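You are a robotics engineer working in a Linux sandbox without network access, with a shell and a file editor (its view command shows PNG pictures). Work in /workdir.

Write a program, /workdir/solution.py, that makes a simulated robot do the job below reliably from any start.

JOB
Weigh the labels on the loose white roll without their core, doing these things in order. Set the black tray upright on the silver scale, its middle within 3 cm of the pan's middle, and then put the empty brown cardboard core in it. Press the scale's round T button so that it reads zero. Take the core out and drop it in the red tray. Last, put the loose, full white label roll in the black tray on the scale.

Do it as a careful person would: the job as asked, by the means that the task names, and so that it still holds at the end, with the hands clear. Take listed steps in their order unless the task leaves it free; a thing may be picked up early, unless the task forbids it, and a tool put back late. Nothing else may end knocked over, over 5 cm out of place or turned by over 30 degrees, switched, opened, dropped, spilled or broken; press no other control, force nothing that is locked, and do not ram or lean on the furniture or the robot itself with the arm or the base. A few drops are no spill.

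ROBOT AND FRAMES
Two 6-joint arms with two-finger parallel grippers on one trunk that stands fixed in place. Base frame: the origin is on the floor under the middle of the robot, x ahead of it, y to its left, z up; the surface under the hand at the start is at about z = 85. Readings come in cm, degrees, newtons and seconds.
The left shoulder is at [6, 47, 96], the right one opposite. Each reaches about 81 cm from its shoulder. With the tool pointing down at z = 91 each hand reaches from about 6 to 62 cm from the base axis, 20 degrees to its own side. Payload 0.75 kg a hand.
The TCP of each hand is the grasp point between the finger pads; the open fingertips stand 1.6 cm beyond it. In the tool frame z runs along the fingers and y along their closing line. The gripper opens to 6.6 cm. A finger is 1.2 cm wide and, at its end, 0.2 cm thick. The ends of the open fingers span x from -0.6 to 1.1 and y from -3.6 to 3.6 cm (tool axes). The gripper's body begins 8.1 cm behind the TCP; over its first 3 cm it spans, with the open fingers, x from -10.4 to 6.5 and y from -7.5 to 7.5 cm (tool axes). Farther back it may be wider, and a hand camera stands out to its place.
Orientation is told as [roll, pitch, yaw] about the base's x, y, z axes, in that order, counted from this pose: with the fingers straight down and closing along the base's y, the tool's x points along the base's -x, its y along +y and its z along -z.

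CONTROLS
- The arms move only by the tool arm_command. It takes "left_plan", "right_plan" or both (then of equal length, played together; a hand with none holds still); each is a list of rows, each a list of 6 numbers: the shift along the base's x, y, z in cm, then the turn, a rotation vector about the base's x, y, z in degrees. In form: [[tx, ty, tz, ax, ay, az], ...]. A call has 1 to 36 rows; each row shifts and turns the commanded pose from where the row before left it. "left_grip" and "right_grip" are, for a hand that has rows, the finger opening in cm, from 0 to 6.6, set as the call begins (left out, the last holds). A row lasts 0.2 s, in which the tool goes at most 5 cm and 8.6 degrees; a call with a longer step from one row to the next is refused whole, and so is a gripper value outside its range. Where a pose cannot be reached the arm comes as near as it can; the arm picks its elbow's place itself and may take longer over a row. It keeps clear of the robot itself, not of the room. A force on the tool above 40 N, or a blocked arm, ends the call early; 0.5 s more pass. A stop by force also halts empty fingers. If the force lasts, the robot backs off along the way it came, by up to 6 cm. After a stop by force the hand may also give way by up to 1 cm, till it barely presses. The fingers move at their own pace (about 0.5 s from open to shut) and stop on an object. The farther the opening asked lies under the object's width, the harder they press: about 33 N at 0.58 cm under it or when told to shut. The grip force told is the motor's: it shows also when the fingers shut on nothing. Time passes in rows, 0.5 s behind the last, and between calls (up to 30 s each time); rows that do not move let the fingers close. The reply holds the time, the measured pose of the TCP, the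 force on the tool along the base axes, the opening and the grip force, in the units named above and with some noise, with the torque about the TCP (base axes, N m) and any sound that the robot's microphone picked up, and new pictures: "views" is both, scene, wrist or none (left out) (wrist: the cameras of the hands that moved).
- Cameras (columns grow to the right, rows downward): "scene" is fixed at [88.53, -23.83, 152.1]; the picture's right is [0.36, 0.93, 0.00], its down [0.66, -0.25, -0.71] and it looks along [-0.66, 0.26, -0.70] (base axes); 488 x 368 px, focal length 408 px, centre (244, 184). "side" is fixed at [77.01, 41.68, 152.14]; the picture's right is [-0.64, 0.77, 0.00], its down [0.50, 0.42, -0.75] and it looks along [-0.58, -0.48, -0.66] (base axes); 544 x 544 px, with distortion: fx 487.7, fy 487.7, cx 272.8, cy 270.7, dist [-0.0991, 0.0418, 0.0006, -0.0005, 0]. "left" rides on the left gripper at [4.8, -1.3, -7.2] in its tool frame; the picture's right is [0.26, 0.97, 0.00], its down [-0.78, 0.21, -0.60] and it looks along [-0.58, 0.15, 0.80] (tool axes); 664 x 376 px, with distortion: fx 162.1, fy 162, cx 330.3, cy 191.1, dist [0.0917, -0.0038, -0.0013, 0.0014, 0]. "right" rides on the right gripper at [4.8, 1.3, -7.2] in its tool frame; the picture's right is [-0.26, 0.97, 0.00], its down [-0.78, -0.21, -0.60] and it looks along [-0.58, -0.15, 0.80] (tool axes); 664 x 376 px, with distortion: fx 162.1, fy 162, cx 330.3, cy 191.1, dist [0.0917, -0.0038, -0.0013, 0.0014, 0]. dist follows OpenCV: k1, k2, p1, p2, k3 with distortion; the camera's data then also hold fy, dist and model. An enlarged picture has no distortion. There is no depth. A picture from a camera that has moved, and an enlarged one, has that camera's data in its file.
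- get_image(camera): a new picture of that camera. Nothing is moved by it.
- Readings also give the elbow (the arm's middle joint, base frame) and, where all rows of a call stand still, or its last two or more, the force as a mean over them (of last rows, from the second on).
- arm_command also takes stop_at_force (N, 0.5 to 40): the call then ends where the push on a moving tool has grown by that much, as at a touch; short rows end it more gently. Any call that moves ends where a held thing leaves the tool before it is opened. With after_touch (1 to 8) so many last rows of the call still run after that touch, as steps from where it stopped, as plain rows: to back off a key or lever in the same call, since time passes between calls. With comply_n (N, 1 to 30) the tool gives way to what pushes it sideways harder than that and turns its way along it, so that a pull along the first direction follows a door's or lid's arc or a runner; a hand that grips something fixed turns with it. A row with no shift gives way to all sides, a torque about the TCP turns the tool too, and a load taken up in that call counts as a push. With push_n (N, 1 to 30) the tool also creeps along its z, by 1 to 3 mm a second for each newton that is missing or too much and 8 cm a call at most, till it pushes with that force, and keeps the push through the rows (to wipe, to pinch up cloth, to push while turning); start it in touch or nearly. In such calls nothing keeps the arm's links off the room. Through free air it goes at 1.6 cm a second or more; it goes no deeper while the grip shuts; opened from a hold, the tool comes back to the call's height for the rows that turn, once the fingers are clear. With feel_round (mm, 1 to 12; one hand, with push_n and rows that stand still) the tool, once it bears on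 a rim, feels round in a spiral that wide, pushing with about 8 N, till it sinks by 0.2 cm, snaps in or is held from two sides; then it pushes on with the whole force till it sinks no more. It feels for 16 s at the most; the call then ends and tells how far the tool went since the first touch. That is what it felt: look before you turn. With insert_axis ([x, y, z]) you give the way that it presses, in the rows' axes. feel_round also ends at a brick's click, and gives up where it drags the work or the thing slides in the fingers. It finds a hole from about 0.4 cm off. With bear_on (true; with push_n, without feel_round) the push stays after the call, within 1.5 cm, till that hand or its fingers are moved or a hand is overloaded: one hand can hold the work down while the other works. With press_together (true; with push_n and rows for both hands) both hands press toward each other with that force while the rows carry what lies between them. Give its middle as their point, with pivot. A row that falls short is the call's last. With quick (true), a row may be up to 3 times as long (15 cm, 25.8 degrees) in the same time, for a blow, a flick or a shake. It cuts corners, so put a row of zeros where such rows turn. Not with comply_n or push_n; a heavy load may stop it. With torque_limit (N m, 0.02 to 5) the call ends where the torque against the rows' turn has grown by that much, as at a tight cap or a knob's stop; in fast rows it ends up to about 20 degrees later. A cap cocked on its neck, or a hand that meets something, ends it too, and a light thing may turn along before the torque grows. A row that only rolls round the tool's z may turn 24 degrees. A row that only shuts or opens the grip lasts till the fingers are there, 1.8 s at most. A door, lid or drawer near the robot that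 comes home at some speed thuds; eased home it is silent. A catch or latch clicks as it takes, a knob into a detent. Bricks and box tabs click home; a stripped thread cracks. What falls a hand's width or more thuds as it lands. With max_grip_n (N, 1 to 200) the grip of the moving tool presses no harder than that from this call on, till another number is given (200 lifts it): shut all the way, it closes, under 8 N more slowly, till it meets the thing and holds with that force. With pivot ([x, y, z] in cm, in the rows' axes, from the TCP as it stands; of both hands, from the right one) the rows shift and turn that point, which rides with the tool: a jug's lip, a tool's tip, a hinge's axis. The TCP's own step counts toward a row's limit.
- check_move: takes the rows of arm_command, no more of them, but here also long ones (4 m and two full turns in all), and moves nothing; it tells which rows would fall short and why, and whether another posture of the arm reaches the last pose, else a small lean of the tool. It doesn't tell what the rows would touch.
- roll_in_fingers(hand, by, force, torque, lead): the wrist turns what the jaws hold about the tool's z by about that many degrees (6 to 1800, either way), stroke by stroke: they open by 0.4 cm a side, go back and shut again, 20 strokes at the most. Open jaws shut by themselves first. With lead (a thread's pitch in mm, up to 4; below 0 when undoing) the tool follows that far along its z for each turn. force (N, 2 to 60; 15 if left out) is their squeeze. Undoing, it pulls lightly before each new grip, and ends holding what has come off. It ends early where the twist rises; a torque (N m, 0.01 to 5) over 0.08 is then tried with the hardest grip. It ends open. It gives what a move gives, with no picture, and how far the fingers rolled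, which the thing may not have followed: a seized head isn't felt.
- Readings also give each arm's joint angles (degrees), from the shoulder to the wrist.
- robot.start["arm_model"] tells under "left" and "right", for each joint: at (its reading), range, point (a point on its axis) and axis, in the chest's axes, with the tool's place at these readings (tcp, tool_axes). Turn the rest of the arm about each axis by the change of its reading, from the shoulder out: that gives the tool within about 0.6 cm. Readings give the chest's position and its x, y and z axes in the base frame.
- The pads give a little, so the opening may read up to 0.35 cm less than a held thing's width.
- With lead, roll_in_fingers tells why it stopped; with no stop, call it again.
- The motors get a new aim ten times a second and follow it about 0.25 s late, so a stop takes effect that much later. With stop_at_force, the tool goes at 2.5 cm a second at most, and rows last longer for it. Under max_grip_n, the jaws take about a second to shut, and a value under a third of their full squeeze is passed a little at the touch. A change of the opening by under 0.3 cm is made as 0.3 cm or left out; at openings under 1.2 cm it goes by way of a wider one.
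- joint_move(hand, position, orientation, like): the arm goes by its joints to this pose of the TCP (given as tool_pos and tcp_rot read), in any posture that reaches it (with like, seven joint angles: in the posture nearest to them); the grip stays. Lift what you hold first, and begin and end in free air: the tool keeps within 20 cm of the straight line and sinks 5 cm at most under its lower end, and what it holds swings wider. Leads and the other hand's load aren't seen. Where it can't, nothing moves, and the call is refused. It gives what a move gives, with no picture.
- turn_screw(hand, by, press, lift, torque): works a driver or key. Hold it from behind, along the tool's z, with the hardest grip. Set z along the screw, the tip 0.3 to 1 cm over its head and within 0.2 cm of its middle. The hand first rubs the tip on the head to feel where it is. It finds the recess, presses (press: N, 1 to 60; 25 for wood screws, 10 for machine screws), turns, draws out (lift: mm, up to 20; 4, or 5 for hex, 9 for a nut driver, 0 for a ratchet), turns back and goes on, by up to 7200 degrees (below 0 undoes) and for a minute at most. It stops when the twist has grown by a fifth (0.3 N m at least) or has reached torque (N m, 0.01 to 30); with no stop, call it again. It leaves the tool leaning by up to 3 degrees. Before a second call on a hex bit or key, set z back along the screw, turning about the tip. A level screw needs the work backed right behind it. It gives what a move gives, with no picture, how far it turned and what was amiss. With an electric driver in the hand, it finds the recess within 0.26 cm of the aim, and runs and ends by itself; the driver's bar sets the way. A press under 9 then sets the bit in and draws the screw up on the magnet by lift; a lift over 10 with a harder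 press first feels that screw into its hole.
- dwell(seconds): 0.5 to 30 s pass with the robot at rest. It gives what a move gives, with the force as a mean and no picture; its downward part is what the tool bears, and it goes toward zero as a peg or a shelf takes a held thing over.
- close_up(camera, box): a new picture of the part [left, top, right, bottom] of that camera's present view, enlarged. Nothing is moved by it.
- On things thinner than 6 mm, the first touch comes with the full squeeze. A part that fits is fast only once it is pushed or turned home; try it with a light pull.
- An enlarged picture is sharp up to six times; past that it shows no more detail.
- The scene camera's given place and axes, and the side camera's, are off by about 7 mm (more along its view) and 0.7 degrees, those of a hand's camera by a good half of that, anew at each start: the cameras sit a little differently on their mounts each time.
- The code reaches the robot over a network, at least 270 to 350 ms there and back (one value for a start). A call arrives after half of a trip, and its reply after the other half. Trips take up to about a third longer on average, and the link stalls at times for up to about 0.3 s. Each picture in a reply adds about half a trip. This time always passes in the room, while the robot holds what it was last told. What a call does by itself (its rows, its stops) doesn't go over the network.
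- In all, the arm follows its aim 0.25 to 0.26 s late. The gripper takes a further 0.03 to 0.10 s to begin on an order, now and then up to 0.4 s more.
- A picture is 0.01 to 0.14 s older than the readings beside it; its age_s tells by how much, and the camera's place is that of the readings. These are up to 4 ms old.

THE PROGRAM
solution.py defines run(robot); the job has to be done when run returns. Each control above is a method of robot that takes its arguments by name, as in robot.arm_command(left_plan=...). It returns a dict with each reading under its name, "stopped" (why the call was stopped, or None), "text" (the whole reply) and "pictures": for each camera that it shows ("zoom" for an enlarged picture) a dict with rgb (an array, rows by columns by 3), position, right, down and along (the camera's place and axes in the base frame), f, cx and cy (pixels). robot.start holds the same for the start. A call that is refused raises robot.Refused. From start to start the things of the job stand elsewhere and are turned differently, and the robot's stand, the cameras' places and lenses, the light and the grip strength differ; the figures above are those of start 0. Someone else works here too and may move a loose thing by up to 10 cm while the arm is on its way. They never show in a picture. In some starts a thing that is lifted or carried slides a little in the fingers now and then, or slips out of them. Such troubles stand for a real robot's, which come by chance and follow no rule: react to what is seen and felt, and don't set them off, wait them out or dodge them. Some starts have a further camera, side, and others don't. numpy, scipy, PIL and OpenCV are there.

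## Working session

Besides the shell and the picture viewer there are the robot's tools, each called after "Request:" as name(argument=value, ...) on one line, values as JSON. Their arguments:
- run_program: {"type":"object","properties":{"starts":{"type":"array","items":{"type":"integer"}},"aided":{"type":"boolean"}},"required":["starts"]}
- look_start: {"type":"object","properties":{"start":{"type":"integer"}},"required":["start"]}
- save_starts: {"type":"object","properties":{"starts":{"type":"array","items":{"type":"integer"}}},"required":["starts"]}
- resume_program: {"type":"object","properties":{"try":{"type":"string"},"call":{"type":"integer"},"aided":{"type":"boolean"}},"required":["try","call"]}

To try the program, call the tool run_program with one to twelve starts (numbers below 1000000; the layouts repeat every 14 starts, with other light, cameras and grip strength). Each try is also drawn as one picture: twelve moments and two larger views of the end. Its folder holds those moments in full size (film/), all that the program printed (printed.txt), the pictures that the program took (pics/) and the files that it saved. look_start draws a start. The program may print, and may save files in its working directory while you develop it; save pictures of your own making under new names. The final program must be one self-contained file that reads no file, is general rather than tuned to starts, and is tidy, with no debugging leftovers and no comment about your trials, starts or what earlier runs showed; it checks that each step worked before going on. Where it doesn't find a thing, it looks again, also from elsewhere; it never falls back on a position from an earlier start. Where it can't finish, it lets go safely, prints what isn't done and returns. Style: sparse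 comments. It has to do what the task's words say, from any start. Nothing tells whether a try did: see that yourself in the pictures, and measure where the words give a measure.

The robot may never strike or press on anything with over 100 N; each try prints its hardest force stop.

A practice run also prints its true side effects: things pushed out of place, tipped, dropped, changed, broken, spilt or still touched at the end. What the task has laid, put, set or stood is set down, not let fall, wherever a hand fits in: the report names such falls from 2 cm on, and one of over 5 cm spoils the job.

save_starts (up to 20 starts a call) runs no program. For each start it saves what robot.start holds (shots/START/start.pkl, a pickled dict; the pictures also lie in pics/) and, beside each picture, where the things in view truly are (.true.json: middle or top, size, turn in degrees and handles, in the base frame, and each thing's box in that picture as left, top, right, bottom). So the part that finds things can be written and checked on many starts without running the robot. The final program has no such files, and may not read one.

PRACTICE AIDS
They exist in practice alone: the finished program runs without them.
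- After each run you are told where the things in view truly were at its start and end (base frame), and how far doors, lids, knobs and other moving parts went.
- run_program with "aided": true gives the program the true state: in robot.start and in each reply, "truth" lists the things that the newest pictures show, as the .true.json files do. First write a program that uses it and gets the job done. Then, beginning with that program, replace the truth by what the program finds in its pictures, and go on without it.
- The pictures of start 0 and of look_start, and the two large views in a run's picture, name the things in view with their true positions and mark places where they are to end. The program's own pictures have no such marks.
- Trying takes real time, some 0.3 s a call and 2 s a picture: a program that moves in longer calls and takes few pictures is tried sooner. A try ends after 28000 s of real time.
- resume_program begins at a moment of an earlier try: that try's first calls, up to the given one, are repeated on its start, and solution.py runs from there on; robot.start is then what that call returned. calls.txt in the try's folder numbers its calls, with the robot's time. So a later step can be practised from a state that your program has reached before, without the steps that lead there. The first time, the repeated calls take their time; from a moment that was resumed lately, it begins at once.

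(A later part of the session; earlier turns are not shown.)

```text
truly, at the start (base frame, cm): weighing tray middle [36.9, 28.1, 86.1], turned 74.0 degrees; parts scale pan top [49.8, 0.0, 86.8], turned -90.0 degrees; empty label core middle [29.7, -22.7, 86.3], turned 80.0 degrees; parts scale tare button middle [39.4, -5.5, 86.9], slid to -0.0 (shut 0.0, open 0.2); reject tray middle [29.0, -14.0, 86.1], turned -90.0 degrees; spare label roll middle [26.5, 9.3, 86.3], turned 119.0 degrees; 1000 microfarad 16 volt radial capacitor middle [29.0, -14.0, 86.0], turned 8.0 degrees; 1000 microfarad 16 volt radial capacitor middle [29.0, -11.4, 86.0], turned 0.0 degrees; 1000 microfarad 16 volt radial capacitor middle [29.0, -16.6, 86.0], turned 16.0 degrees; tester cover middle [51.4, -17.8, 92.0], turned to -0.0 degrees (shut 0.0, open 100.0); printer switch middle [53.3, 16.7, 91.3], slid to 0.0 (shut 0.0, open 1.4); print key middle [53.1, 23.5, 90.7], slid to -0.0 (shut 0.0, open 0.2); tester start key middle [50.8, -26.5, 90.2], slid to -0.0 (shut 0.0, open 0.2); parts scale middle [48.0, 0.0, 85.9], turned -90.0 degrees; tester switch middle [50.5, -31.3, 90.8], slid to 0.0 (shut 0.0, open 1.4); label printer middle [56.1, 20.0, 87.7], turned -90.0 degrees
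truly, at the end (base frame, cm): weighing tray middle [49.4, 0.1, 87.9], turned 61.0 degrees; parts scale pan top [49.8, 0.0, 86.8], turned -90.0 degrees; empty label core middle [27.0, -17.5, 87.2], turned 53.0 degrees; parts scale tare button middle [39.4, -5.5, 86.9], slid to -0.0 (shut 0.0, open 0.2); reject tray middle [29.0, -14.0, 86.1], turned -90.0 degrees; spare label roll middle [49.3, 0.0, 88.5], turned 124.0 degrees; 1000 microfarad 16 volt radial capacitor middle [29.0, -16.6, 86.0], turned 16.0 degrees; 1000 microfarad 16 volt radial capacitor middle [29.0, -14.0, 86.0], turned 8.0 degrees; 1000 microfarad 16 volt radial capacitor middle [29.0, -11.4, 86.0], turned 0.0 degrees; tester switch middle [50.5, -31.3, 90.8], slid to 0.0 (shut 0.0, open 1.4); tester start key middle [50.8, -26.5, 90.2], slid to -0.0 (shut 0.0, open 0.2); print key middle [53.1, 23.5, 90.7], slid to -0.0 (shut 0.0, open 0.2); tester cover middle [51.4, -17.8, 92.0], turned to -0.0 degrees (shut 0.0, open 100.0); printer switch middle [53.3, 16.7, 91.3], slid to 0.0 (shut 0.0, open 1.4); tester dial middle [56.8, -27.5, 90.9], turned to 0.0 degrees (shut 0.0, open 120.0); capacitor tester middle [56.0, -24.0, 90.0], turned -90.0 degrees
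truly, parts that move: parts scale tare button slides from 0 (shut) to 2 (open) mm: -0 at the start, -0 to 2 on the way, -0 at the end; tester cover turns from 0 (shut) to 100 (open) degrees: -0 at the start, -0 to -0 on the way, -0 at the end; printer switch slides from 0 (shut) to 14 (open) mm: 0 at the start, 0 to 0 on the way, 0 at the end; print key slides from 0 (shut) to 2 (open) mm: -0 at the start, -0 to -0 on the way, -0 at the end; tester start key slides from 0 (shut) to 2 (open) mm: -0 at the start, -0 to -0 on the way, -0 at the end; tester switch slides from 0 (shut) to 14 (open) mm: 0 at the start, 0 to 0 on the way, 0 at the end; printer lid turns from 0 (shut) to 100 (open) degrees: -0 at the start, -0 to -0 on the way, -0 at the end; tester dial turns from 0 (shut) to 120 (open) degrees: 0 at the start, 0 to 0 on the way, 0 at the end
Next: set the black tray on the scale
Next: put the core in the black tray
Next: zero the scale
Next: drop the core in the red tray
Next: put the label roll in the black tray
Done: the scale shows the weight of the labels without their core.

start 208: the program ran to its end; ended at 215 s after 143 calls; force stops 0; side effects: none; picture: runs/022_start208/film.png
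truly, at the start (base frame, cm): weighing tray middle [33.8, 12.6, 86.1], turned 136.0 degrees; parts scale pan top [54.8, 5.0, 86.8], turned -90.0 degrees; empty label core middle [45.6, -22.6, 86.3], turned 33.0 degrees; parts scale tare button middle [44.4, -0.5, 86.9], slid to -0.0 (shut 0.0, open 0.2); reject tray middle [34.0, -9.0, 86.1], turned -90.0 degrees; spare label roll middle [32.1, 28.3, 86.3], turned -10.0 degrees; 1000 microfarad 16 volt radial capacitor middle [34.0, -6.4, 86.0], turned 0.0 degrees; 1000 microfarad 16 volt radial capacitor middle [34.0, -9.0, 86.0], turned 8.0 degrees; 1000 microfarad 16 volt radial capacitor middle [34.0, -11.6, 86.0], turned 16.0 degrees; printer switch middle [58.3, 21.7, 91.3], slid to 0.0 (shut 0.0, open 1.4); parts scale middle [53.0, 5.0, 85.9], turned -90.0 degrees; tester cover middle [56.4, -12.8, 92.0], turned to -0.0 degrees (shut 0.0, open 100.0); print key middle [58.1, 28.5, 90.7], slid to -0.0 (shut 0.0, open 0.2); tester start key middle [55.8, -21.5, 90.2], slid to -0.0 (shut 0.0, open 0.2); label printer middle [61.1, 25.0, 87.7], turned -90.0 degrees; tester switch middle [55.5, -26.3, 90.8], slid to 0.0 (shut 0.0, open 1.4)
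truly, at the end (base frame, cm): weighing tray middle [54.8, 4.7, 87.9], turned 140.0 degrees; parts scale pan top [54.8, 5.0, 86.8], turned -90.0 degrees; empty label core middle [31.9, -5.3, 87.2], turned 77.0 degrees; parts scale tare button middle [44.4, -0.5, 86.9], slid to -0.0 (shut 0.0, open 0.2); reject tray middle [34.0, -9.0, 86.1], turned -90.0 degrees; spare label roll middle [55.0, 4.7, 88.5], turned 2.0 degrees; 1000 microfarad 16 volt radial capacitor middle [34.0, -11.6, 86.0], turned 16.0 degrees; 1000 microfarad 16 volt radial capacitor middle [34.0, -9.0, 86.0], turned 8.0 degrees; 1000 microfarad 16 volt radial capacitor middle [33.9, -6.4, 86.0], turned 1.0 degrees; tester switch middle [55.5, -26.3, 90.8], slid to 0.0 (shut 0.0, open 1.4); tester start key middle [55.8, -21.5, 90.2], slid to -0.0 (shut 0.0, open 0.2); print key middle [58.1, 28.5, 90.7], slid to -0.0 (shut 0.0, open 0.2); printer switch middle [58.3, 21.7, 91.3], slid to 0.0 (shut 0.0, open 1.4); tester cover middle [56.4, -12.8, 92.0], turned to -0.0 degrees (shut 0.0, open 100.0); tester dial middle [61.8, -22.5, 90.9], turned to 0.0 degrees (shut 0.0, open 120.0); label printer middle [61.1, 25.0, 87.7], turned -90.0 degrees
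truly, parts that move: parts scale tare button slides from 0 (shut) to 2 (open) mm: -0 at the start, -0 to 2 on the way, -0 at the end; printer switch slides from 0 (shut) to 14 (open) mm: 0 at the start, 0 to 0 on the way, 0 at the end; tester cover turns from 0 (shut) to 100 (open) degrees: -0 at the start, -0 to -0 on the way, -0 at the end; print key slides from 0 (shut) to 2 (open) mm: -0 at the start, -0 to -0 on the way, -0 at the end; tester start key slides from 0 (shut) to 2 (open) mm: -0 at the start, -0 to -0 on the way, -0 at the end; tester switch slides from 0 (shut) to 14 (open) mm: 0 at the start, 0 to 0 on the way, 0 at the end; printer lid turns from 0 (shut) to 100 (open) degrees: -0 at the start, -0 to -0 on the way, -0 at the end; tester dial turns from 0 (shut) to 120 (open) degrees: 0 at the start, 0 to 0 on the way, 0 at the end
Next: set the black tray on the scale
Next: put the core in the black tray
Next: zero the scale
Next: drop the core in the red tray
Next: put the label roll in the black tray
Done: the scale shows the weight of the labels without their core.

start 209: the program ran to its end; ended at 249 s after 181 calls; force stops 1, the hardest at 40 N; side effects: none; picture: runs/022_start209/film.png
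truly, at the start (base frame, cm): weighing tray middle [40.7, 30.8, 86.1], turned -137.0 degrees; parts scale pan top [54.8, 5.0, 86.8], turned -90.0 degrees; empty label core middle [47.0, -22.5, 86.3], turned 136.0 degrees; parts scale tare button middle [44.4, -0.5, 86.9], slid to -0.0 (shut 0.0, open 0.2); reject tray middle [34.0, -9.0, 86.1], turned -90.0 degrees; spare label roll middle [39.5, 18.0, 86.3], turned -173.0 degrees; 1000 microfarad 16 volt radial capacitor middle [34.0, -6.4, 86.0], turned 0.0 degrees; 1000 microfarad 16 volt radial capacitor middle [34.0, -9.0, 86.0], turned 8.0 degrees; 1000 microfarad 16 volt radial capacitor middle [34.0, -11.6, 86.0], turned 16.0 degrees; parts scale middle [53.0, 5.0, 85.9], turned -90.0 degrees; printer switch middle [58.3, 21.7, 91.3], slid to 0.0 (shut 0.0, open 1.4); tester cover middle [56.4, -12.8, 92.0], turned to -0.0 degrees (shut 0.0, open 100.0); print key middle [58.1, 28.5, 90.7], slid to -0.0 (shut 0.0, open 0.2); tester start key middle [55.8, -21.5, 90.2], slid to -0.0 (shut 0.0, open 0.2); label printer middle [61.1, 25.0, 87.7], turned -90.0 degrees; tester switch middle [55.5, -26.3, 90.8], slid to 0.0 (shut 0.0, open 1.4)
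truly, at the end (base frame, cm): weighing tray middle [55.0, 4.9, 87.9], turned -140.0 degrees; parts scale pan top [54.8, 5.0, 86.8], turned -90.0 degrees; empty label core middle [36.1, -12.7, 87.2], turned -168.0 degrees; parts scale tare button middle [44.4, -0.5, 86.9], slid to -0.0 (shut 0.0, open 0.2); reject tray middle [34.0, -9.0, 86.1], turned -90.0 degrees; spare label roll middle [55.4, 5.0, 88.5], turned 167.0 degrees; 1000 microfarad 16 volt radial capacitor middle [34.0, -11.6, 86.0], turned 16.0 degrees; 1000 microfarad 16 volt radial capacitor middle [34.0, -9.0, 86.1], turned 8.0 degrees; 1000 microfarad 16 volt radial capacitor middle [34.0, -6.4, 86.1], turned 0.0 degrees; tester switch middle [55.5, -26.3, 90.8], slid to 0.0 (shut 0.0, open 1.4); print key middle [58.1, 28.5, 90.7], slid to -0.0 (shut 0.0, open 0.2); tester start key middle [55.8, -21.5, 90.2], slid to -0.0 (shut 0.0, open 0.2); printer switch middle [58.3, 21.7, 91.3], slid to 0.0 (shut 0.0, open 1.4); tester cover middle [56.4, -12.8, 92.0], turned to -0.0 degrees (shut 0.0, open 100.0); tester dial middle [61.8, -22.5, 90.9], turned to 0.0 degrees (shut 0.0, open 120.0); label printer middle [61.1, 25.0, 87.7], turned -90.0 degrees
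truly, parts that move: parts scale tare button slides from 0 (shut) to 2 (open) mm: -0 at the start, -0 to 2 on the way, -0 at the end; printer switch slides from 0 (shut) to 14 (open) mm: 0 at the start, 0 to 0 on the way, 0 at the end; tester cover turns from 0 (shut) to 100 (open) degrees: -0 at the start, -0 to -0 on the way, -0 at the end; print key slides from 0 (shut) to 2 (open) mm: -0 at the start, -0 to -0 on the way, -0 at the end; tester start key slides from 0 (shut) to 2 (open) mm: -0 at the start, -0 to -0 on the way, -0 at the end; tester switch slides from 0 (shut) to 14 (open) mm: 0 at the start, 0 to 0 on the way, 0 at the end; printer lid turns from 0 (shut) to 100 (open) degrees: -0 at the start, -0 to -0 on the way, -0 at the end; tester dial turns from 0 (shut) to 120 (open) degrees: 0 at the start, 0 to 0 on the way, 0 at the end
Next: set the black tray on the scale
Trouble: the black tray is not where it was expected
Next: set the black tray on the scale
Next: put the core in the black tray
Trouble: stopped in row 1 (right hand): the force on the tool passed its limit at 40 N (the readings are from after the stop); the commanded pose is now the measured one
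Next: zero the scale
Next: drop the core in the red tray
Next: put the label roll in the black tray
Done: the scale shows the weight of the labels without their core.

start 210: the program ran to its end; ended at 239 s after 156 calls; force stops 0; side effects: none; picture: runs/022_start210/film.png
truly, at the start (base frame, cm): weighing tray middle [38.4, 23.0, 86.1], turned -135.0 degrees; parts scale pan top [54.8, 0.0, 86.8], turned -90.0 degrees; empty label core middle [42.1, -27.3, 86.3], turned 161.0 degrees; parts scale tare button middle [44.4, -5.5, 86.9], slid to -0.0 (shut 0.0, open 0.2); reject tray middle [34.0, -14.0, 86.1], turned -90.0 degrees; spare label roll middle [30.7, 1.0, 86.3], turned -9.0 degrees; 1000 microfarad 16 volt radial capacitor middle [34.0, -11.4, 86.0], turned 0.0 degrees; 1000 microfarad 16 volt radial capacitor middle [34.0, -14.0, 86.0], turned 8.0 degrees; 1000 microfarad 16 volt radial capacitor middle [34.0, -16.6, 86.0], turned 16.0 degrees; printer switch middle [58.3, 16.7, 91.3], slid to 0.0 (shut 0.0, open 1.4); print key middle [58.1, 23.5, 90.7], slid to -0.0 (shut 0.0, open 0.2); parts scale middle [53.0, 0.0, 85.9], turned -90.0 degrees; tester cover middle [56.4, -17.8, 92.0], turned to -0.0 degrees (shut 0.0, open 100.0); label printer middle [61.1, 20.0, 87.7], turned -90.0 degrees; printer lid middle [65.3, 20.0, 90.8], turned to -0.0 degrees (shut 0.0, open 100.0); tester start key middle [55.8, -26.5, 90.2], slid to -0.0 (shut 0.0, open 0.2)
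truly, at the end (base frame, cm): weighing tray middle [55.1, 0.2, 87.9], turned -129.0 degrees; parts scale pan top [54.8, 0.0, 86.8], turned -90.0 degrees; empty label core middle [31.8, -10.6, 87.2], turned -168.0 degrees; parts scale tare button middle [44.4, -5.5, 86.9], slid to -0.0 (shut 0.0, open 0.2); reject tray middle [34.0, -14.0, 86.1], turned -90.0 degrees; spare label roll middle [55.1, 0.4, 88.5], turned -4.0 degrees; 1000 microfarad 16 volt radial capacitor middle [34.0, -16.6, 86.0], turned 16.0 degrees; 1000 microfarad 16 volt radial capacitor middle [34.0, -14.0, 86.0], turned 8.0 degrees; 1000 microfarad 16 volt radial capacitor middle [34.0, -11.4, 86.0], turned 0.0 degrees; tester switch middle [55.5, -31.3, 90.8], slid to 0.0 (shut 0.0, open 1.4); tester start key middle [55.8, -26.5, 90.2], slid to -0.0 (shut 0.0, open 0.2); tester cover middle [56.4, -17.8, 92.0], turned to -0.0 degrees (shut 0.0, open 100.0); print key middle [58.1, 23.5, 90.7], slid to -0.0 (shut 0.0, open 0.2); tester dial middle [61.8, -27.5, 90.9], turned to 0.0 degrees (shut 0.0, open 120.0); printer switch middle [58.3, 16.7, 91.3], slid to 0.0 (shut 0.0, open 1.4); capacitor tester middle [61.0, -24.0, 90.0], turned -90.0 degrees
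truly, parts that move: parts scale tare button slides from 0 (shut) to 2 (open) mm: -0 at the start, -0 to 2 on the way, -0 at the end; printer switch slides from 0 (shut) to 14 (open) mm: 0 at the start, 0 to 0 on the way, 0 at the end; print key slides from 0 (shut) to 2 (open) mm: -0 at the start, -0 to -0 on the way, -0 at the end; tester cover turns from 0 (shut) to 100 (open) degrees: -0 at the start, -0 to -0 on the way, -0 at the end; printer lid turns from 0 (shut) to 100 (open) degrees: -0 at the start, -0 to -0 on the way, -0 at the end; tester start key slides from 0 (shut) to 2 (open) mm: -0 at the start, -0 to -0 on the way, -0 at the end; tester switch slides from 0 (shut) to 14 (open) mm: 0 at the start, 0 to 0 on the way, 0 at the end; tester dial turns from 0 (shut) to 120 (open) degrees: 0 at the start, 0 to 0 on the way, 0 at the end
Next: set the black tray on the scale
Next: put the core in the black tray
Trouble: the core is not where it was expected
Next: put the core in the black tray
Next: zero the scale
Next: drop the core in the red tray
Next: put the label roll in the black tray
Done: the scale shows the weight of the labels without their core.

start 211: the program ran to its end; ended at 213 s after 141 calls; force stops 0; side effects: none; picture: runs/022_start211/film.png
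truly, at the start (base frame, cm): weighing tray middle [31.1, 21.0, 86.1], turned -115.0 degrees; parts scale pan top [49.8, 0.0, 86.8], turned -90.0 degrees; empty label core middle [43.2, -20.7, 86.3], turned -16.0 degrees; parts scale tare button middle [39.4, -5.5, 86.9], slid to -0.0 (shut 0.0, open 0.2); reject tray middle [29.0, -14.0, 86.1], turned -90.0 degrees; spare label roll middle [23.6, 0.7, 86.3], turned 70.0 degrees; 1000 microfarad 16 volt radial capacitor middle [29.0, -16.6, 86.0], turned 16.0 degrees; 1000 microfarad 16 volt radial capacitor middle [29.0, -14.0, 86.0], turned 8.0 degrees; 1000 microfarad 16 volt radial capacitor middle [29.0, -11.4, 86.0], turned 0.0 degrees; tester cover middle [51.4, -17.8, 92.0], turned to -0.0 degrees (shut 0.0, open 100.0); printer switch middle [53.3, 16.7, 91.3], slid to 0.0 (shut 0.0, open 1.4); tester start key middle [50.8, -26.5, 90.2], slid to -0.0 (shut 0.0, open 0.2); print key middle [53.1, 23.5, 90.7], slid to -0.0 (shut 0.0, open 0.2); parts scale middle [48.0, 0.0, 85.9], turned -90.0 degrees; tester switch middle [50.5, -31.3, 90.8], slid to 0.0 (shut 0.0, open 1.4); label printer middle [56.1, 20.0, 87.7], turned -90.0 degrees
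truly, at the end (base frame, cm): weighing tray middle [50.5, 0.2, 87.9], turned -128.0 degrees; parts scale pan top [49.8, 0.0, 86.8], turned -90.0 degrees; empty label core middle [26.5, -10.2, 86.7], turned -6.0 degrees; parts scale tare button middle [39.4, -5.5, 86.9], slid to -0.0 (shut 0.0, open 0.2); reject tray middle [28.8, -13.9, 86.1], turned -89.0 degrees; spare label roll middle [51.0, 0.2, 88.5], turned 91.0 degrees; 1000 microfarad 16 volt radial capacitor middle [28.9, -16.5, 86.1], turned 17.0 degrees; 1000 microfarad 16 volt radial capacitor middle [28.8, -13.9, 86.1], turned 9.0 degrees; 1000 microfarad 16 volt radial capacitor middle [28.8, -11.3, 86.0], turned 1.0 degrees; tester switch middle [50.5, -31.3, 90.8], slid to 0.0 (shut 0.0, open 1.4); tester start key middle [50.8, -26.5, 90.2], slid to -0.0 (shut 0.0, open 0.2); print key middle [53.1, 23.5, 90.7], slid to -0.0 (shut 0.0, open 0.2); tester cover middle [51.4, -17.8, 92.0], turned to -0.0 degrees (shut 0.0, open 100.0); printer switch middle [53.3, 16.7, 91.3], slid to 0.0 (shut 0.0, open 1.4); tester dial middle [56.8, -27.5, 90.9], turned to 0.0 degrees (shut 0.0, open 120.0); capacitor tester middle [56.0, -24.0, 90.0], turned -90.0 degrees
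truly, parts that move: parts scale tare button slides from 0 (shut) to 2 (open) mm: -0 at the start, -0 to 2 on the way, -0 at the end; tester cover turns from 0 (shut) to 100 (open) degrees: -0 at the start, -0 to -0 on the way, -0 at the end; printer switch slides from 0 (shut) to 14 (open) mm: 0 at the start, 0 to 0 on the way, 0 at the end; tester start key slides from 0 (shut) to 2 (open) mm: -0 at the start, -0 to -0 on the way, -0 at the end; print key slides from 0 (shut) to 2 (open) mm: -0 at the start, -0 to -0 on the way, -0 at the end; tester switch slides from 0 (shut) to 14 (open) mm: 0 at the start, 0 to 0 on the way, 0 at the end; printer lid turns from 0 (shut) to 100 (open) degrees: -0 at the start, -0 to -0 on the way, -0 at the end; tester dial turns from 0 (shut) to 120 (open) degrees: 0 at the start, 0 to 0 on the way, 0 at the end
Next: set the black tray on the scale
Next: put the core in the black tray
Next: zero the scale
Next: drop the core in the red tray
Next: put the label roll in the black tray
Done: the scale shows the weight of the labels without their core.

start 213: the program ran to its end; ended at 241 s after 167 calls; force stops 0; side effects: none; picture: runs/022_start213/film.png
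truly, at the start (base frame, cm): weighing tray middle [36.9, 29.4, 86.1], turned 36.0 degrees; parts scale pan top [49.8, 0.0, 86.8], turned -90.0 degrees; empty label core middle [40.7, -23.8, 86.3], turned 131.0 degrees; parts scale tare button middle [39.4, -5.5, 86.9], slid to -0.0 (shut 0.0, open 0.2); reject tray middle [29.0, -14.0, 86.1], turned -90.0 degrees; spare label roll middle [25.8, 4.0, 86.3], turned 100.0 degrees; 1000 microfarad 16 volt radial capacitor middle [29.0, -16.6, 86.0], turned 16.0 degrees; 1000 microfarad 16 volt radial capacitor middle [29.0, -14.0, 86.0], turned 8.0 degrees; 1000 microfarad 16 volt radial capacitor middle [29.0, -11.4, 86.0], turned 0.0 degrees; tester cover middle [51.4, -17.8, 92.0], turned to -0.0 degrees (shut 0.0, open 100.0); tester start key middle [50.8, -26.5, 90.2], slid to -0.0 (shut 0.0, open 0.2); tester switch middle [50.5, -31.3, 90.8], slid to 0.0 (shut 0.0, open 1.4); parts scale middle [48.0, 0.0, 85.9], turned -90.0 degrees; printer switch middle [53.3, 16.7, 91.3], slid to 0.0 (shut 0.0, open 1.4); tester dial middle [56.8, -27.5, 90.9], turned to 0.0 degrees (shut 0.0, open 120.0); capacitor tester middle [56.0, -24.0, 90.0], turned -90.0 degrees
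truly, at the end (base frame, cm): weighing tray middle [49.6, 0.2, 87.9], turned 41.0 degrees; parts scale pan top [49.8, 0.0, 86.8], turned -90.0 degrees; empty label core middle [26.8, -10.3, 87.2], turned 131.0 degrees; parts scale tare button middle [39.4, -5.5, 86.9], slid to -0.0 (shut 0.0, open 0.2); reject tray middle [29.0, -14.0, 86.1], turned -90.0 degrees; spare label roll middle [49.8, 0.2, 88.5], turned 95.0 degrees; 1000 microfarad 16 volt radial capacitor middle [29.0, -16.6, 86.1], turned 16.0 degrees; 1000 microfarad 16 volt radial capacitor middle [29.0, -14.0, 86.1], turned 8.0 degrees; 1000 microfarad 16 volt radial capacitor middle [29.0, -11.4, 86.0], turned 0.0 degrees; tester switch middle [50.5, -31.3, 90.8], slid to 0.0 (shut 0.0, open 1.4); tester start key middle [50.8, -26.5, 90.2], slid to -0.0 (shut 0.0, open 0.2); print key middle [53.1, 23.5, 90.7], slid to -0.0 (shut 0.0, open 0.2); tester cover middle [51.4, -17.8, 92.0], turned to -0.0 degrees (shut 0.0, open 100.0); printer switch middle [53.3, 16.7, 91.3], slid to 0.0 (shut 0.0, open 1.4); tester dial middle [56.8, -27.5, 90.9], turned to 0.0 degrees (shut 0.0, open 120.0); capacitor tester middle [56.0, -24.0, 90.0], turned -90.0 degrees
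truly, parts that move: parts scale tare button slides from 0 (shut) to 2 (open) mm: -0 at the start, -0 to 2 on the way, -0 at the end; tester cover turns from 0 (shut) to 100 (open) degrees: -0 at the start, -0 to -0 on the way, -0 at the end; tester start key slides from 0 (shut) to 2 (open) mm: -0 at the start, -0 to -0 on the way, -0 at the end; tester switch slides from 0 (shut) to 14 (open) mm: 0 at the start, 0 to 0 on the way, 0 at the end; printer switch slides from 0 (shut) to 14 (open) mm: 0 at the start, 0 to 0 on the way, 0 at the end; tester dial turns from 0 (shut) to 120 (open) degrees: 0 at the start, 0 to 0 on the way, 0 at the end; print key slides from 0 (shut) to 2 (open) mm: -0 at the start, -0 to -0 on the way, -0 at the end; printer lid turns from 0 (shut) to 100 (open) degrees: -0 at the start, -0 to -0 on the way, -0 at the end
Next: set the black tray on the scale
Next: put the core in the black tray
Trouble: the core is not where it was expected
Next: put the core in the black tray
Next: zero the scale
Next: drop the core in the red tray
Next: put the label roll in the black tray
Done: the scale shows the weight of the labels without their core.
```

```bash
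cd /workdir; ls runs | tail -15; ls runs/022_start202 runs/022_start202/pics | head -120; cat runs/022_start202/printed.txt | tail -30
```

```text
020_start8010
020_start9011
021_start111
022_start200
022_start201
022_start202
022_start203
022_start204
022_start206
022_start207
022_start208
022_start209
022_start210
022_start211
022_start213
runs/022_start202:
calls.txt
film
film.png
pics
printed.txt
solution.py

runs/022_start202/pics:
000_left.json
000_left.png
000_right.json
000_right.png
000_scene.json
000_scene.png
000_side.json
000_side.png
003_right.json
003_right.png
005_left.json
005_left.png
006_scene.json
006_scene.png
007_zoom.json
007_zoom.png
008_side.json
008_side.png
009_zoom.json
009_zoom.png
010_scene.json
010_scene.png
011_zoom.json
011_zoom.png
012_zoom.json
012_zoom.png
013_zoom.json
013_zoom.png
014_side.json
014_side.png
015_zoom.json
015_zoom.png
016_scene.json
016_scene.png
017_side.json
017_side.png
018_zoom.json
018_zoom.png
019_zoom.json
019_zoom.png
020_zoom.json
020_zoom.png
024_left.json
024_left.png
027_left.json
027_left.png
030_left.json
030_left.png
031_scene.json
031_scene.png
033_left.json
033_left.png
035_left.json
035_left.png
043_scene.json
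043_scene.png
044_side.json
044_side.png
045_zoom.json
045_zoom.png
046_zoom.json
046_zoom.png
047_zoom.json
047_zoom.png
048_zoom.json
048_zoom.png
049_zoom.json
049_zoom.png
050_zoom.json
050_zoom.png
051_zoom.json
051_zoom.png
052_zoom.json
052_zoom.png
054_zoom.json
054_zoom.png
055_zoom.json
055_zoom.png
056_zoom.json
056_zoom.png
057_zoom.json
057_zoom.png
058_zoom.json
058_zoom.png
059_zoom.json
059_zoom.png
060_zoom.json
060_zoom.png
061_zoom.json
061_zoom.png
072_scene.json
072_scene.png
073_side.json
073_side.png
074_zoom.json
074_zoom.png
075_zoom.json
075_zoom.png
076_zoom.json
076_zoom.png
077_zoom.json
077_zoom.png
078_zoom.json
078_zoom.png
082_right.json
082_right.png
085_right.json
085_right.png
087_right.json
087_right.png
088_scene.json
Next: set the black tray on the scale
Next: put the core in the black tray
Next: zero the scale
Next: drop the core in the red tray
Next: put the label roll in the black tray
Done: the scale shows the weight of the labels without their core.
```

```bash
cd /workdir; cat src/d_job.py
```

```text
# The job

Grip = namedtuple('Grip', 'width opening force height')
GRIPS = {TRAY: Grip(WALL, 3.0, 200, 1.85), CORE: Grip(2.78, 4.5, 10, 2.05), ROLL: Grip(4.8, 6.6, 20, 2.0)}
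PORCH = np.array([-13.0, 0.0, 0.0])
TRAY_MIDDLE = UP * (TRAY_FLOOR - TRAY.half[2])
STEPS = ['set the black tray on the scale', 'put the core in the black tray', 'zero the scale',
         'drop the core in the red tray', 'put the label roll in the black tray']
ATTEMPTS = 20


def grasps(shape):
    """Tool poses in a thing's frame, with their cost: trays are pinched by a wall, round things across."""
    for lean in (21, 28, 35, 42, 48):
        for azimuth in range(0, 360, 90) if shape.hollow else range(-90, 91, 15):
            for side in (-1, 1) if shape.hollow else (0,):
                axes = aimed(azimuth, lean)
                pinch = side * heading(azimuth + 90) * np.subtract(shape.half, WALL / 2)
                pinch[2] = GRIPS[shape].height - shape.half[2]
                long_wall = shape.hollow and azimuth % 180 == 0
                yield Pose(pinch - axes @ PINCH, axes), ((lean - 21) / 18) ** 2 + 1.5 * long_wall


def as_gripped(shape, pose):
    """Round things are taken as if they stood level; with the others the hand follows the tilt."""
    return level(shape, pose) if shape in (CORE, ROLL) else pose


def hand_points(opening):
    return np.vstack([finger(side, opening, length) for side in (-1, 1) for length in (1.2, 2.4)] + [HAND_BODY])


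class Job:
    def __init__(self, robot):
        self.arms = [Arm(robot, name) for name in ('right', 'left')]
        self.bench = Bench(robot, self.arms)
        self.arm, self.load = self.arms[0], None
        self.ready, self.step, self.tried = False, 0, []
        self.presses, self.clicked, self.tared = 0, False, False

    def prepare(self):
        for arm in self.arms:
            arm.park()
            for x, y, azimuth in ((30, 38, 30), (30, 20, 0), (28, 10, -20)):
                if arm.calibrate():
                    break
                arm.move(Pose(np.array([x, y * arm.side, TABLE + 17]), aimed(azimuth * arm.side, 0)))
            arm.park()
        self.bench.register()
        self.ready = True

    def effort(self, arm, tool):
        """The cost of a tool pose at the bench; it is higher where the same hand has tried the same before."""
        steps = [tool.step_to(pose) for used, pose in self.tried if used is arm and apart(tool.p, pose.p) < 2]
        tries = sum(1.2 if np.linalg.norm(step[3:]) < 20 else 0.4 for step in steps)
        strain = max(arm.strain(pose.shifted(self.bench.offset)) for pose in (tool.shifted(2 * UP), above(tool, 13)))
        return strain + apart(tool.p, arm.shoulder) / 20 + tries

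    def plan(self, shape, goal):
        """The arm, the grasp and the turn on the way that suit both ends best."""
        thing, grip = self.bench.things[shape], GRIPS[shape]
        taking, leaving = hand_points(grip.opening), hand_points(grip.width + 1)
        between = np.linspace(*(finger(side, grip.opening, 0)[0] for side in (-1, 1)), 20)
        lift = self.bench.offset + UP * (self.bench.headroom(shape, goal) - goal[2])
        best, choice = np.inf, None
        for arm in self.arms:
            for grasp, cost in grasps(shape):
                tool = as_gripped(shape, thing) @ grasp
                askew = np.sin(2 * np.arcsin(0.999 * tool.R[:, 1] @ thing.R[:, 2]))
                cost += self.effort(arm, tool) + 2 * askew ** 2
                if cost >= best:
                    continue
                cost += self.bench.crowding(tool.apply(taking), shape)
                cost += 3 * self.bench.crowding(tool.apply(between), shape)
                for azimuth in range(-80, 81, 10):
                    twist = azimuth - bearing(tool.R[:, 2])
                    end = Pose(goal, turn('z', twist) @ level(shape, thing).R) @ grasp
                    total = cost + arm.strain(end.shifted(lift)) + (twist / 90) ** 2
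                    if total < best:
                        total += self.bench.crowding(end.apply(leaving), shape)
                    if total < best:
                        best, choice = total, (arm, grasp, twist)
        if choice is None:
            raise Trouble(f'no hand can bring the {shape.name} to its place')
        return choice

    def home_in(self, shape, tool, rises):
        """Bring the tool down, look by look, toward a pose in a thing's frame; returns the thing as last seen."""
        arm, bench = self.arm, self.bench
        known = bench.things[shape]
        self.tried.append((arm, as_gripped(shape, known) @ tool))
        seen = known.shifted(bench.offset)
        arm.move(above(as_gripped(shape, seen) @ tool, 13))
        for rise, doubt in zip((6.5, 3.2, *rises), (5, 3, 1.5, 1)):
            seen = bench.spot(arm.view(), shape, Pose(seen.p, known.R) if shape is CORE else seen, doubt)
            if seen is None:
                bench.forget(shape)
                raise Trouble(f'the {shape.name} is not where it was expected')
            if rise == rises[0] and bench.moved(shape) > 3:
                raise Trouble(f'the {shape.name} has been moved')
            arm.settle(above(as_gripped(shape, seen) @ tool, rise), 0.25 + 0.08 * rise)
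        offset = seen.apply(shape.mark) - bench.things[shape].apply(shape.mark)
        # Only a thing that stands level on the expected surface tells how hand and camera differ.
        if known.tilt < 1 and offset[2] < bench.offset[2] + 1.4:
            bench.offset = offset
        return seen

    def holding(self):
        width = GRIPS[self.load[0]].width
        return 0.75 * width - 0.1 < self.arm.gap < width + 1.1

    def check_hold(self):
        if not self.holding():
            raise Trouble(f'the {self.load[0].name} is not in the fingers')

    def pick(self, shape, grasp):
        """Grip a thing; returns the pose in which it is to be carried."""
        arm, grip = self.arm, GRIPS[shape]
        arm.grip(grip.opening)
        seen = self.home_in(shape, grasp, (3, 0))
        seen = as_gripped(shape, self.bench.spot(arm.view(), shape, seen, 0.8) or seen)
        arm.settle(seen @ grasp)
        self.load = (shape, seen.inverse() @ arm.pose)
        arm.grip(0, grip.force)
        self.check_hold()
        return (seen if seen.tilt < 7 else level(shape, seen)).shifted(-self.bench.offset)

    def route(self, shape, start, goal, twist):
        """Low over the other things, and on or off the scale by its front, where nothing stands."""
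        scale, stops = self.bench.things[SCALE], [start.p, goal]
        if SCALE.beyond(scale, start.p) * SCALE.beyond(scale, goal) < 0:
            stops.insert(1, scale.apply(PORCH))
        arc = np.cumsum([0] + [apart(a, b) for a, b in zip(stops, stops[1:])])
        for part in np.linspace(0, 1, int(arc[-1] / 2) + 2):
            point = np.array([np.interp(part * arc[-1], arc, c) for c in np.transpose(stops)])
            point[2] = self.bench.headroom(shape, point)
            yield Pose(point, turn('z', twist * ramp(part, 0.2, 0.7)) @ start.R)

    def carry(self, start, goal, twist):
        """Take the load to above the goal; returns its pose there."""
        arm, (shape, grasp) = self.arm, self.load
        stops = list(self.route(shape, start, goal, twist))
        path = [stop.shifted(self.bench.offset) @ grasp for stop in stops]
        arm.settle(path[0], 0.5)
        self.check_hold()
        arm.move(*path[1:], pace=2.2)
        arm.settle(path[-1], 0.5)
        self.check_hold()
        return stops[-1]

    def bring(self, shape, container, place):
        """Fetch a thing; returns the tool pose that puts its foot at a place in the container's frame."""
        bench, place = self.bench, place + UP * shape.half[2]
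        self.arm, grasp, twist = self.plan(shape, bench.things[container].apply(place))
        held = self.pick(shape, grasp)
        arm, (_, grasp) = self.arm, self.load
        for _ in range(3):
            held, twist = self.carry(held, bench.things[container].apply(place), twist), 0
            if bench.moved(container) < 1.5:
                break
        else:
            raise Trouble(f'the {container.name} keeps moving')
        expected = bench.things[container].shifted(bench.offset)
        goal = expected.apply(place)
        if container.hollow:
            view = arm.view()
            view.hide((arm.pose @ grasp.inverse()).apply(cylinder(shape.half[0], shape.half[2])), 3)
            seen = level(container, bench.spot(view, container, expected, 1.8) or expected)
            goal[:2] = (goal + seen.apply(place))[:2] / 2
        return Pose(goal, held.R) @ grasp

    def release(self, wider):
        self.load = None
        self.arm.grip(self.arm.gap + wider)

    def set_down(self, tool):
        arm, tool = self.arm, tool.shifted(-0.2 * UP)
        arm.move(tool, pace=0.7)
        if arm.pose.p[2] > tool.p[2] + 0.3:
            arm.move(tool, pace=0.5)
        self.release(2.0 if self.load[0].hollow else 1.0)

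    def put(self, shape, container, place):
        tool = self.bring(shape, container, place)
        self.arm.settle(tool.shifted(2.6 * UP), 0.3)
        self.check_hold()
        self.set_down(tool)

    def discard(self):
        """Lower the core inside the red tray's rim, edge it toward the emptiest corner and let it fall there."""
        view, tray = self.bench.view(self.bench.cameras[0]), self.bench.things[BIN]

        def room(corner):
            floor = tray.apply(corner * [3.6, 2.1, 0] + ring(1.3, 0))
            return view.sample('red', view.project(floor)[None]).mean() + apart(floor[0], view.eye) / 40

        corner = max((np.array([x, y, 0]) for x in (-1, 1) for y in (-1, 1)), key=room)
        tool = self.bring(CORE, BIN, corner * [2.95, 1.5, 0] + 0.75 * UP)
        self.arm.settle(tool.shifted(1.3 * UP), 0.3)
        self.check_hold()
        self.arm.move(tool, tool.shifted(0.6 * self.bench.things[BIN].R @ corner), pace=0.4)
        self.release(1.6)

    def tare(self):
        scale = self.bench.things[SCALE]
        tools = [Pose(BUTTON - aimed(azimuth, lean) @ TIP, aimed(azimuth, lean))
                 for azimuth in range(-60, 61, 15) for lean in (15, 20, 28)]

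        def cost(choice):
            tool = scale @ choice[1]
            return self.effort(choice[0], tool) + tool.tilt / 15 + self.bench.crowding(tool.apply(HAND_BODY))

        self.arm, tool = min(((arm, tool) for arm in self.arms for tool in tools), key=cost)
        self.arm.grip(0)
        self.home_in(SCALE, tool, (2, 0.7))
        self.presses += 1
        self.arm.send([STILL] * 8, push_n=min(2 + 3 * self.presses, 12), insert_axis=[0, 0, -1])
        self.clicked = 'click' in (self.arm.state.get('heard') or '')

    def withdraw(self):
        """Set down whatever is still held, and park the hands."""
        arm = self.arm
        if self.load and self.holding():
            shape, grasp = self.load
            foot = (arm.pose @ grasp.inverse()).p - self.bench.offset - UP * shape.half[2]
            self.set_down(arm.pose.shifted(UP * (self.bench.floor(shape, foot) - foot[2])))
        elif self.load:
            self.release(0.6)
        for arm in self.arms:
            arm.park()

    def progress(self):
        """The number of steps that the pictures show to be done."""
        bench = self.bench
        bench.survey(BIN, SCALE, TRAY, ROLL, CORE)
        if apart(bench.things[TRAY].p, bench.things[SCALE].apply(PAN)) > 2.2:
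            return 0
        if not self.tared:
            if not bench.holds(TRAY, CORE):
                return 1
            zero = self.presses and bench.display()
            self.tared = self.clicked if zero is None else zero
            if not self.tared:
                return 2
        if not bench.holds(BIN, CORE):
            return 3
        return 5 if bench.holds(TRAY, ROLL) else 4

    def advance(self):
        """Clear the hands away, look, and take the first step that is not done yet."""
        self.withdraw()
        if not self.ready:
            self.prepare()
        self.step = self.progress()
        actions = [lambda: self.put(TRAY, SCALE, PAN), lambda: self.put(CORE, TRAY, TRAY_MIDDLE), self.tare,
                   self.discard, lambda: self.put(ROLL, TRAY, TRAY_MIDDLE)]
        if self.step < len(STEPS):
            print('Next:', STEPS[self.step])
            actions[self.step]()


def run(robot):
    job = Job(robot)
    for action in [job.advance] * ATTEMPTS + [job.withdraw] * 2:
        try:
            action()
        except (Trouble, robot.Refused) as trouble:
            print('Trouble:', trouble)
        if job.step == len(STEPS):
            print('Done: the scale shows the weight of the labels without their core.')
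            return
    print('Not done:', '; '.join(STEPS[job.step:]))
```

```bash
cd /workdir; cat src/c_bench.py; grep -n "def shows_zero" -A48 src/a_vision.py
```

```text
# Keeping track of the things

LEVEL = (2, 0.05, 0.3, 10)
FREE = (2, 0.8, 5, 10)


def level(shape, pose):
    return Pose(pose.p, turn('z', pose.yaw if len(shape.yaws) > 1 else 0))


class Bench:
    """Where the things are, as the first fixed camera sees them; a hand reaches them at that place plus offset."""

    def __init__(self, robot, arms):
        self.robot, self.arms = robot, arms
        self.things, self.views, self.shifts = {}, {}, {}
        self.origins, self.first_views = {}, {}
        self.offset, self.misses = np.zeros(3), []
        self.cameras = [camera for camera in ('scene', 'side') if camera in robot.start['pictures']]

    def view(self, camera):
        if camera not in self.views:
            picture = self.robot.get_image(camera=camera)['pictures'][camera]
            self.views[camera] = View(picture, shift=self.shifts.get(camera, 0.0))
            self.first_views.setdefault(camera, self.views[camera])
        return self.views[camera]

    def zoom(self, camera, shape, pose):
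        view, points = self.view(camera), pose.apply(np.vstack([points for points, _ in shape.contours]))
        pixels = view.project(points)
        margin = 2.5 * view.grain(points).mean()
        low, high = (np.clip(p, 0, view.size).astype(int) for p in (pixels.min(0) - margin, pixels.max(0) + margin))
        if np.any(high - low < 12):
            return view
        reply = self.robot.close_up(camera=camera, box=np.r_[low, high].tolist())
        return View(reply['pictures']['zoom'], view.white, self.shifts.get(camera, 0.0))

    def register(self):
        """Correct the fixed cameras' places by the red tray, whose size gives their height, or else by the scale."""
        for shape, doubt in ((BIN, 5), (SCALE, 0.05)):
            self.views.clear()
            for camera in self.cameras:
                view, height = self.view(camera), TABLE + shape.half[2]
                area = square(self.things[shape].apply(shape.mark), 5) if shape in self.things else BENCH
                for _, guess in search(view, shape, height, area):
                    seen, share = fit(self.zoom(camera, shape, guess), shape, guess, (5, doubt, 0.5, 10))
                    if share > 0.7:
                        self.things.setdefault(shape, level(shape, Pose(view.at_height(seen.p, height), seen.R)))
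                        self.shifts.setdefault(camera, self.things[shape].p - seen.p)
                        break
        self.cameras = [camera for camera in self.cameras if camera in self.shifts] or self.cameras[:1]

    def floors(self, shape):
        """What a thing may stand on, from the top down, with the height of that surface."""
        bases = {CORE: (TRAY, SCALE, BIN), ROLL: (TRAY, SCALE, BIN), TRAY: (SCALE,)}.get(shape, ())
        return [(base, self.things[base].p[2] + (TRAY_FLOOR - base.half[2] if base.hollow else base.half[2]))
                for base in bases if base in self.things]

    def floor(self, shape, point):
        return next((z for base, z in self.floors(shape) if base.beyond(self.things[base], point) < 0), TABLE)

    def rest(self, view, shape, pose):
        """Slide a sighting along its line of sight till it stands on something. It can lean only across an edge."""
        body = shape.body @ pose.R.T
        foot = body[body[:, 2] < body[:, 2].min() + 1e-6].mean(axis=0)
        for z in [z for _, z in self.floors(shape)] + [TABLE]:
            point = view.at_height(pose.p, z - foot[2])
            if self.floor(shape, point + foot) >= z:
                break
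        on_edge = len({self.floor(shape, point + 1.1 * corner) for corner in body}) > 1
        if 0.1 < pose.tilt < (5 if on_edge else 70):
            return self.rest(view, shape, level(shape, pose))
        return Pose(point, pose.R)

    def candidates(self, view, shape):
        lookalike = self.things.get(ROLL) if shape is CORE else None
        for score, guess in search(view, shape, TABLE + shape.half[2], BENCH, 8 if shape is SCALE else 4):
            guess = self.rest(view, shape, guess)
            if score > 0.3 and (lookalike is None or apart(guess.p, lookalike.p) > 2.5):
                yield guess

    def sighting(self, view, shape, pose, share):
        """The pose at rest and the trust in it, which is less where a hand has looked in vain."""
        pose = self.rest(view, shape, pose)
        misses = sum(missed is shape and apart(point, pose.p) < 2 for missed, point in self.misses)
        return pose, share * 0.8 ** min(misses, 3)

    def plausible(self, camera, shape, pose):
        """A thing can be far from its first place only where the picture has since gained its colour."""
        view, (points, colour) = self.view(camera), shape.contours[-1]
        gain = (view.maps[colour] - self.first_views[camera].maps[colour])[view.silhouette(pose.apply(points))]
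        return apart(self.origins.get(shape, pose).p, pose.p) < 2 * shape.half[0] or gain.sum() > 0.2 * gain.size

    def sightings(self, shape):
        known = self.things.get(shape, False)
        for camera in self.cameras:
            view = self.view(camera)
            for guess in sorted(self.candidates(view, shape), key=lambda new: known and apart(new.p, known.p) > 2):
                pose, share = self.sighting(view, shape, *match(self.zoom(camera, shape, guess), shape, guess, LEVEL))
                yield pose, share if self.plausible(camera, shape, pose) else share / 2

    def unmoved(self, shape):
        known = self.things.get(shape)
        for camera in self.cameras if known else ():
            pose, share = fit(self.view(camera), shape, known, LEVEL, 0.5)
            if share > 0.5 and apart(pose.p, known.p) < 0.4 and abs(known.step_to(pose)[5]) < 4:
                return True
        return False

    def find(self, shape, least=0.42):
        """Bring a thing's place up to date by the fixed cameras; False if they do not show it."""
        if self.unmoved(shape):
            return True
        found, best = None, least
        for pose, share in self.sightings(shape):
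            found, best = best_of([(found, best), (pose, share)])
            if best > 0.7:
                break
        if found:
            self.things[shape] = found
        return found is not None

    def hunt(self, shape):
        """Look for a thing with the hands' cameras, from several places."""
        for arm in self.arms:
            for x, y in ((30, 24), (38, 22), (34, 6), (40, 8)):
                arm.move(Pose(np.array([x, y * arm.side, TABLE + 19]), aimed(-10 * arm.side, 10)))
                view = arm.view()
                view.eye = view.eye - self.offset
                for guess in self.candidates(view, shape):
                    pose, share = self.sighting(view, shape, *match(view, shape, guess, (3, 1.5, 5, 10), 1.0))
                    if share > 0.6:
                        self.things[shape] = pose
                        arm.park()
                        return True
            arm.park()
        return False

    def survey(self, *shapes):
        self.views.clear()
        for shape in shapes:
            if not (self.find(shape) or self.hunt(shape)):
                raise Trouble(f'the {shape.name} was not found')
            self.origins.setdefault(shape, self.things[shape])

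    def moved(self, shape):
        """How far from its last place the fixed cameras now clearly show a thing."""
        before = self.things[shape]
        self.views.clear()
        self.find(shape, 0.6)
        return apart(self.things[shape].p, before.p)

    def forget(self, shape):
        self.misses.append((shape, self.things.pop(shape).p))

    def spot(self, view, shape, expected, doubt):
        """A thing's pose in a hand's picture, or None unless it lies within doubt of where it is expected."""
        fits, mark = [match(view, shape, expected, FREE)], expected.apply(shape.mark)
        if fits[0][1] < 0.65 and doubt > 2:
            for _, guess in search(view, shape, mark[2], square(mark, doubt)):
                fits.append(match(view, shape, expected.shifted(guess.apply(shape.mark) - mark), FREE, 1.0))
        near = [(pose, share) for pose, share in fits if apart(pose.apply(shape.mark), mark) < doubt]
        # Glare can wash out one of two contours.
        seen, _ = best_of([(None, 0.5 if len(shape.contours) == 1 else 0.4), *near])
        return seen and self.grounded(view, shape, seen)

    def grounded(self, view, shape, seen):
        """One picture tells distance poorly, so meet the height at which the thing should stand halfway."""
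        mark = seen.apply(shape.mark)
        height = mark[2] + np.clip((self.things[shape].p[2] - mark[2]) / 2, -0.25, 0.5)
        return seen.shifted(view.at_height(mark, height) - mark)

    def holds(self, container, shape):
        thing = self.things[shape]
        beyond = container.beyond(self.things[container], thing.p)
        return beyond < 0 if shape is CORE else beyond < 0.5 - shape.half[0] and thing.tilt < 10

    def crowding(self, points, but=None):
        """A cost for points that come near the known things."""
        gaps = [shape.distance(pose, points).min() for shape, pose in self.things.items() if shape is not but]
        return np.sum(np.maximum(1.3 - np.array(gaps), 0) ** 2) * 4

    def headroom(self, shape, point):
        """The height at which a carried thing's middle safely passes this point."""
        radius = np.hypot(*np.subtract(shape.half[:2], shape.corner)) + shape.corner
        tops = [pose.p[2] + other.half[2] - 0.5 * max(0, other.beyond(pose, point) - radius - 1.5)
                for other, pose in self.things.items() if other is not shape]
        return max(TABLE + 1, *tops) + 2 + shape.half[2]

    def display(self):
        """What the fixed cameras make of the display: zero, not zero or None."""
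        for camera in self.cameras:
            scale = self.things[SCALE]
            near = self.zoom(camera, SCALE, scale)
            zero = shows_zero(near, fit(near, SCALE, scale, LEVEL, 1.0)[0])
            if zero is not None:
                return zero
        return None
362:def shows_zero(view, scale):
363-    """Whether the scale's display reads zero; None if it cannot be made out."""
364-    cell = 0.04
365-    up, along = np.meshgrid(*(np.arange(h - 0.15, 0.15 - h, -cell) for h in DISPLAY_HALF), indexing='ij')
366-    light = view.sample('light', view.project(scale.apply(DISPLAY + np.dstack([up, along, 0 * up]))))
367-    ink, paper = np.percentile(light, [3, 70])
368-    if ink >= 0.7 * paper:
369-        return None
370-    contours, tree = cv2.findContours((light < (ink + paper) / 2).astype(np.uint8), cv2.RETR_CCOMP,
371-                                      cv2.CHAIN_APPROX_SIMPLE)
372-    boxes = np.array([cv2.boundingRect(contour) for contour in contours]) * cell
373-    parents = tree[0, :, 3]
374-    glyphs = sorted(np.flatnonzero((parents < 0) & (boxes[:, 3] > 0.9)), key=lambda k: boxes[k, 0])
375-    if len(glyphs) < 2:
376-        return None
377-    width, height = boxes[glyphs[0], 2:]
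378-    return bool(len(glyphs) == 2 and width < height and np.any(boxes[parents == glyphs[0], 3] > 0.55 * height))
```

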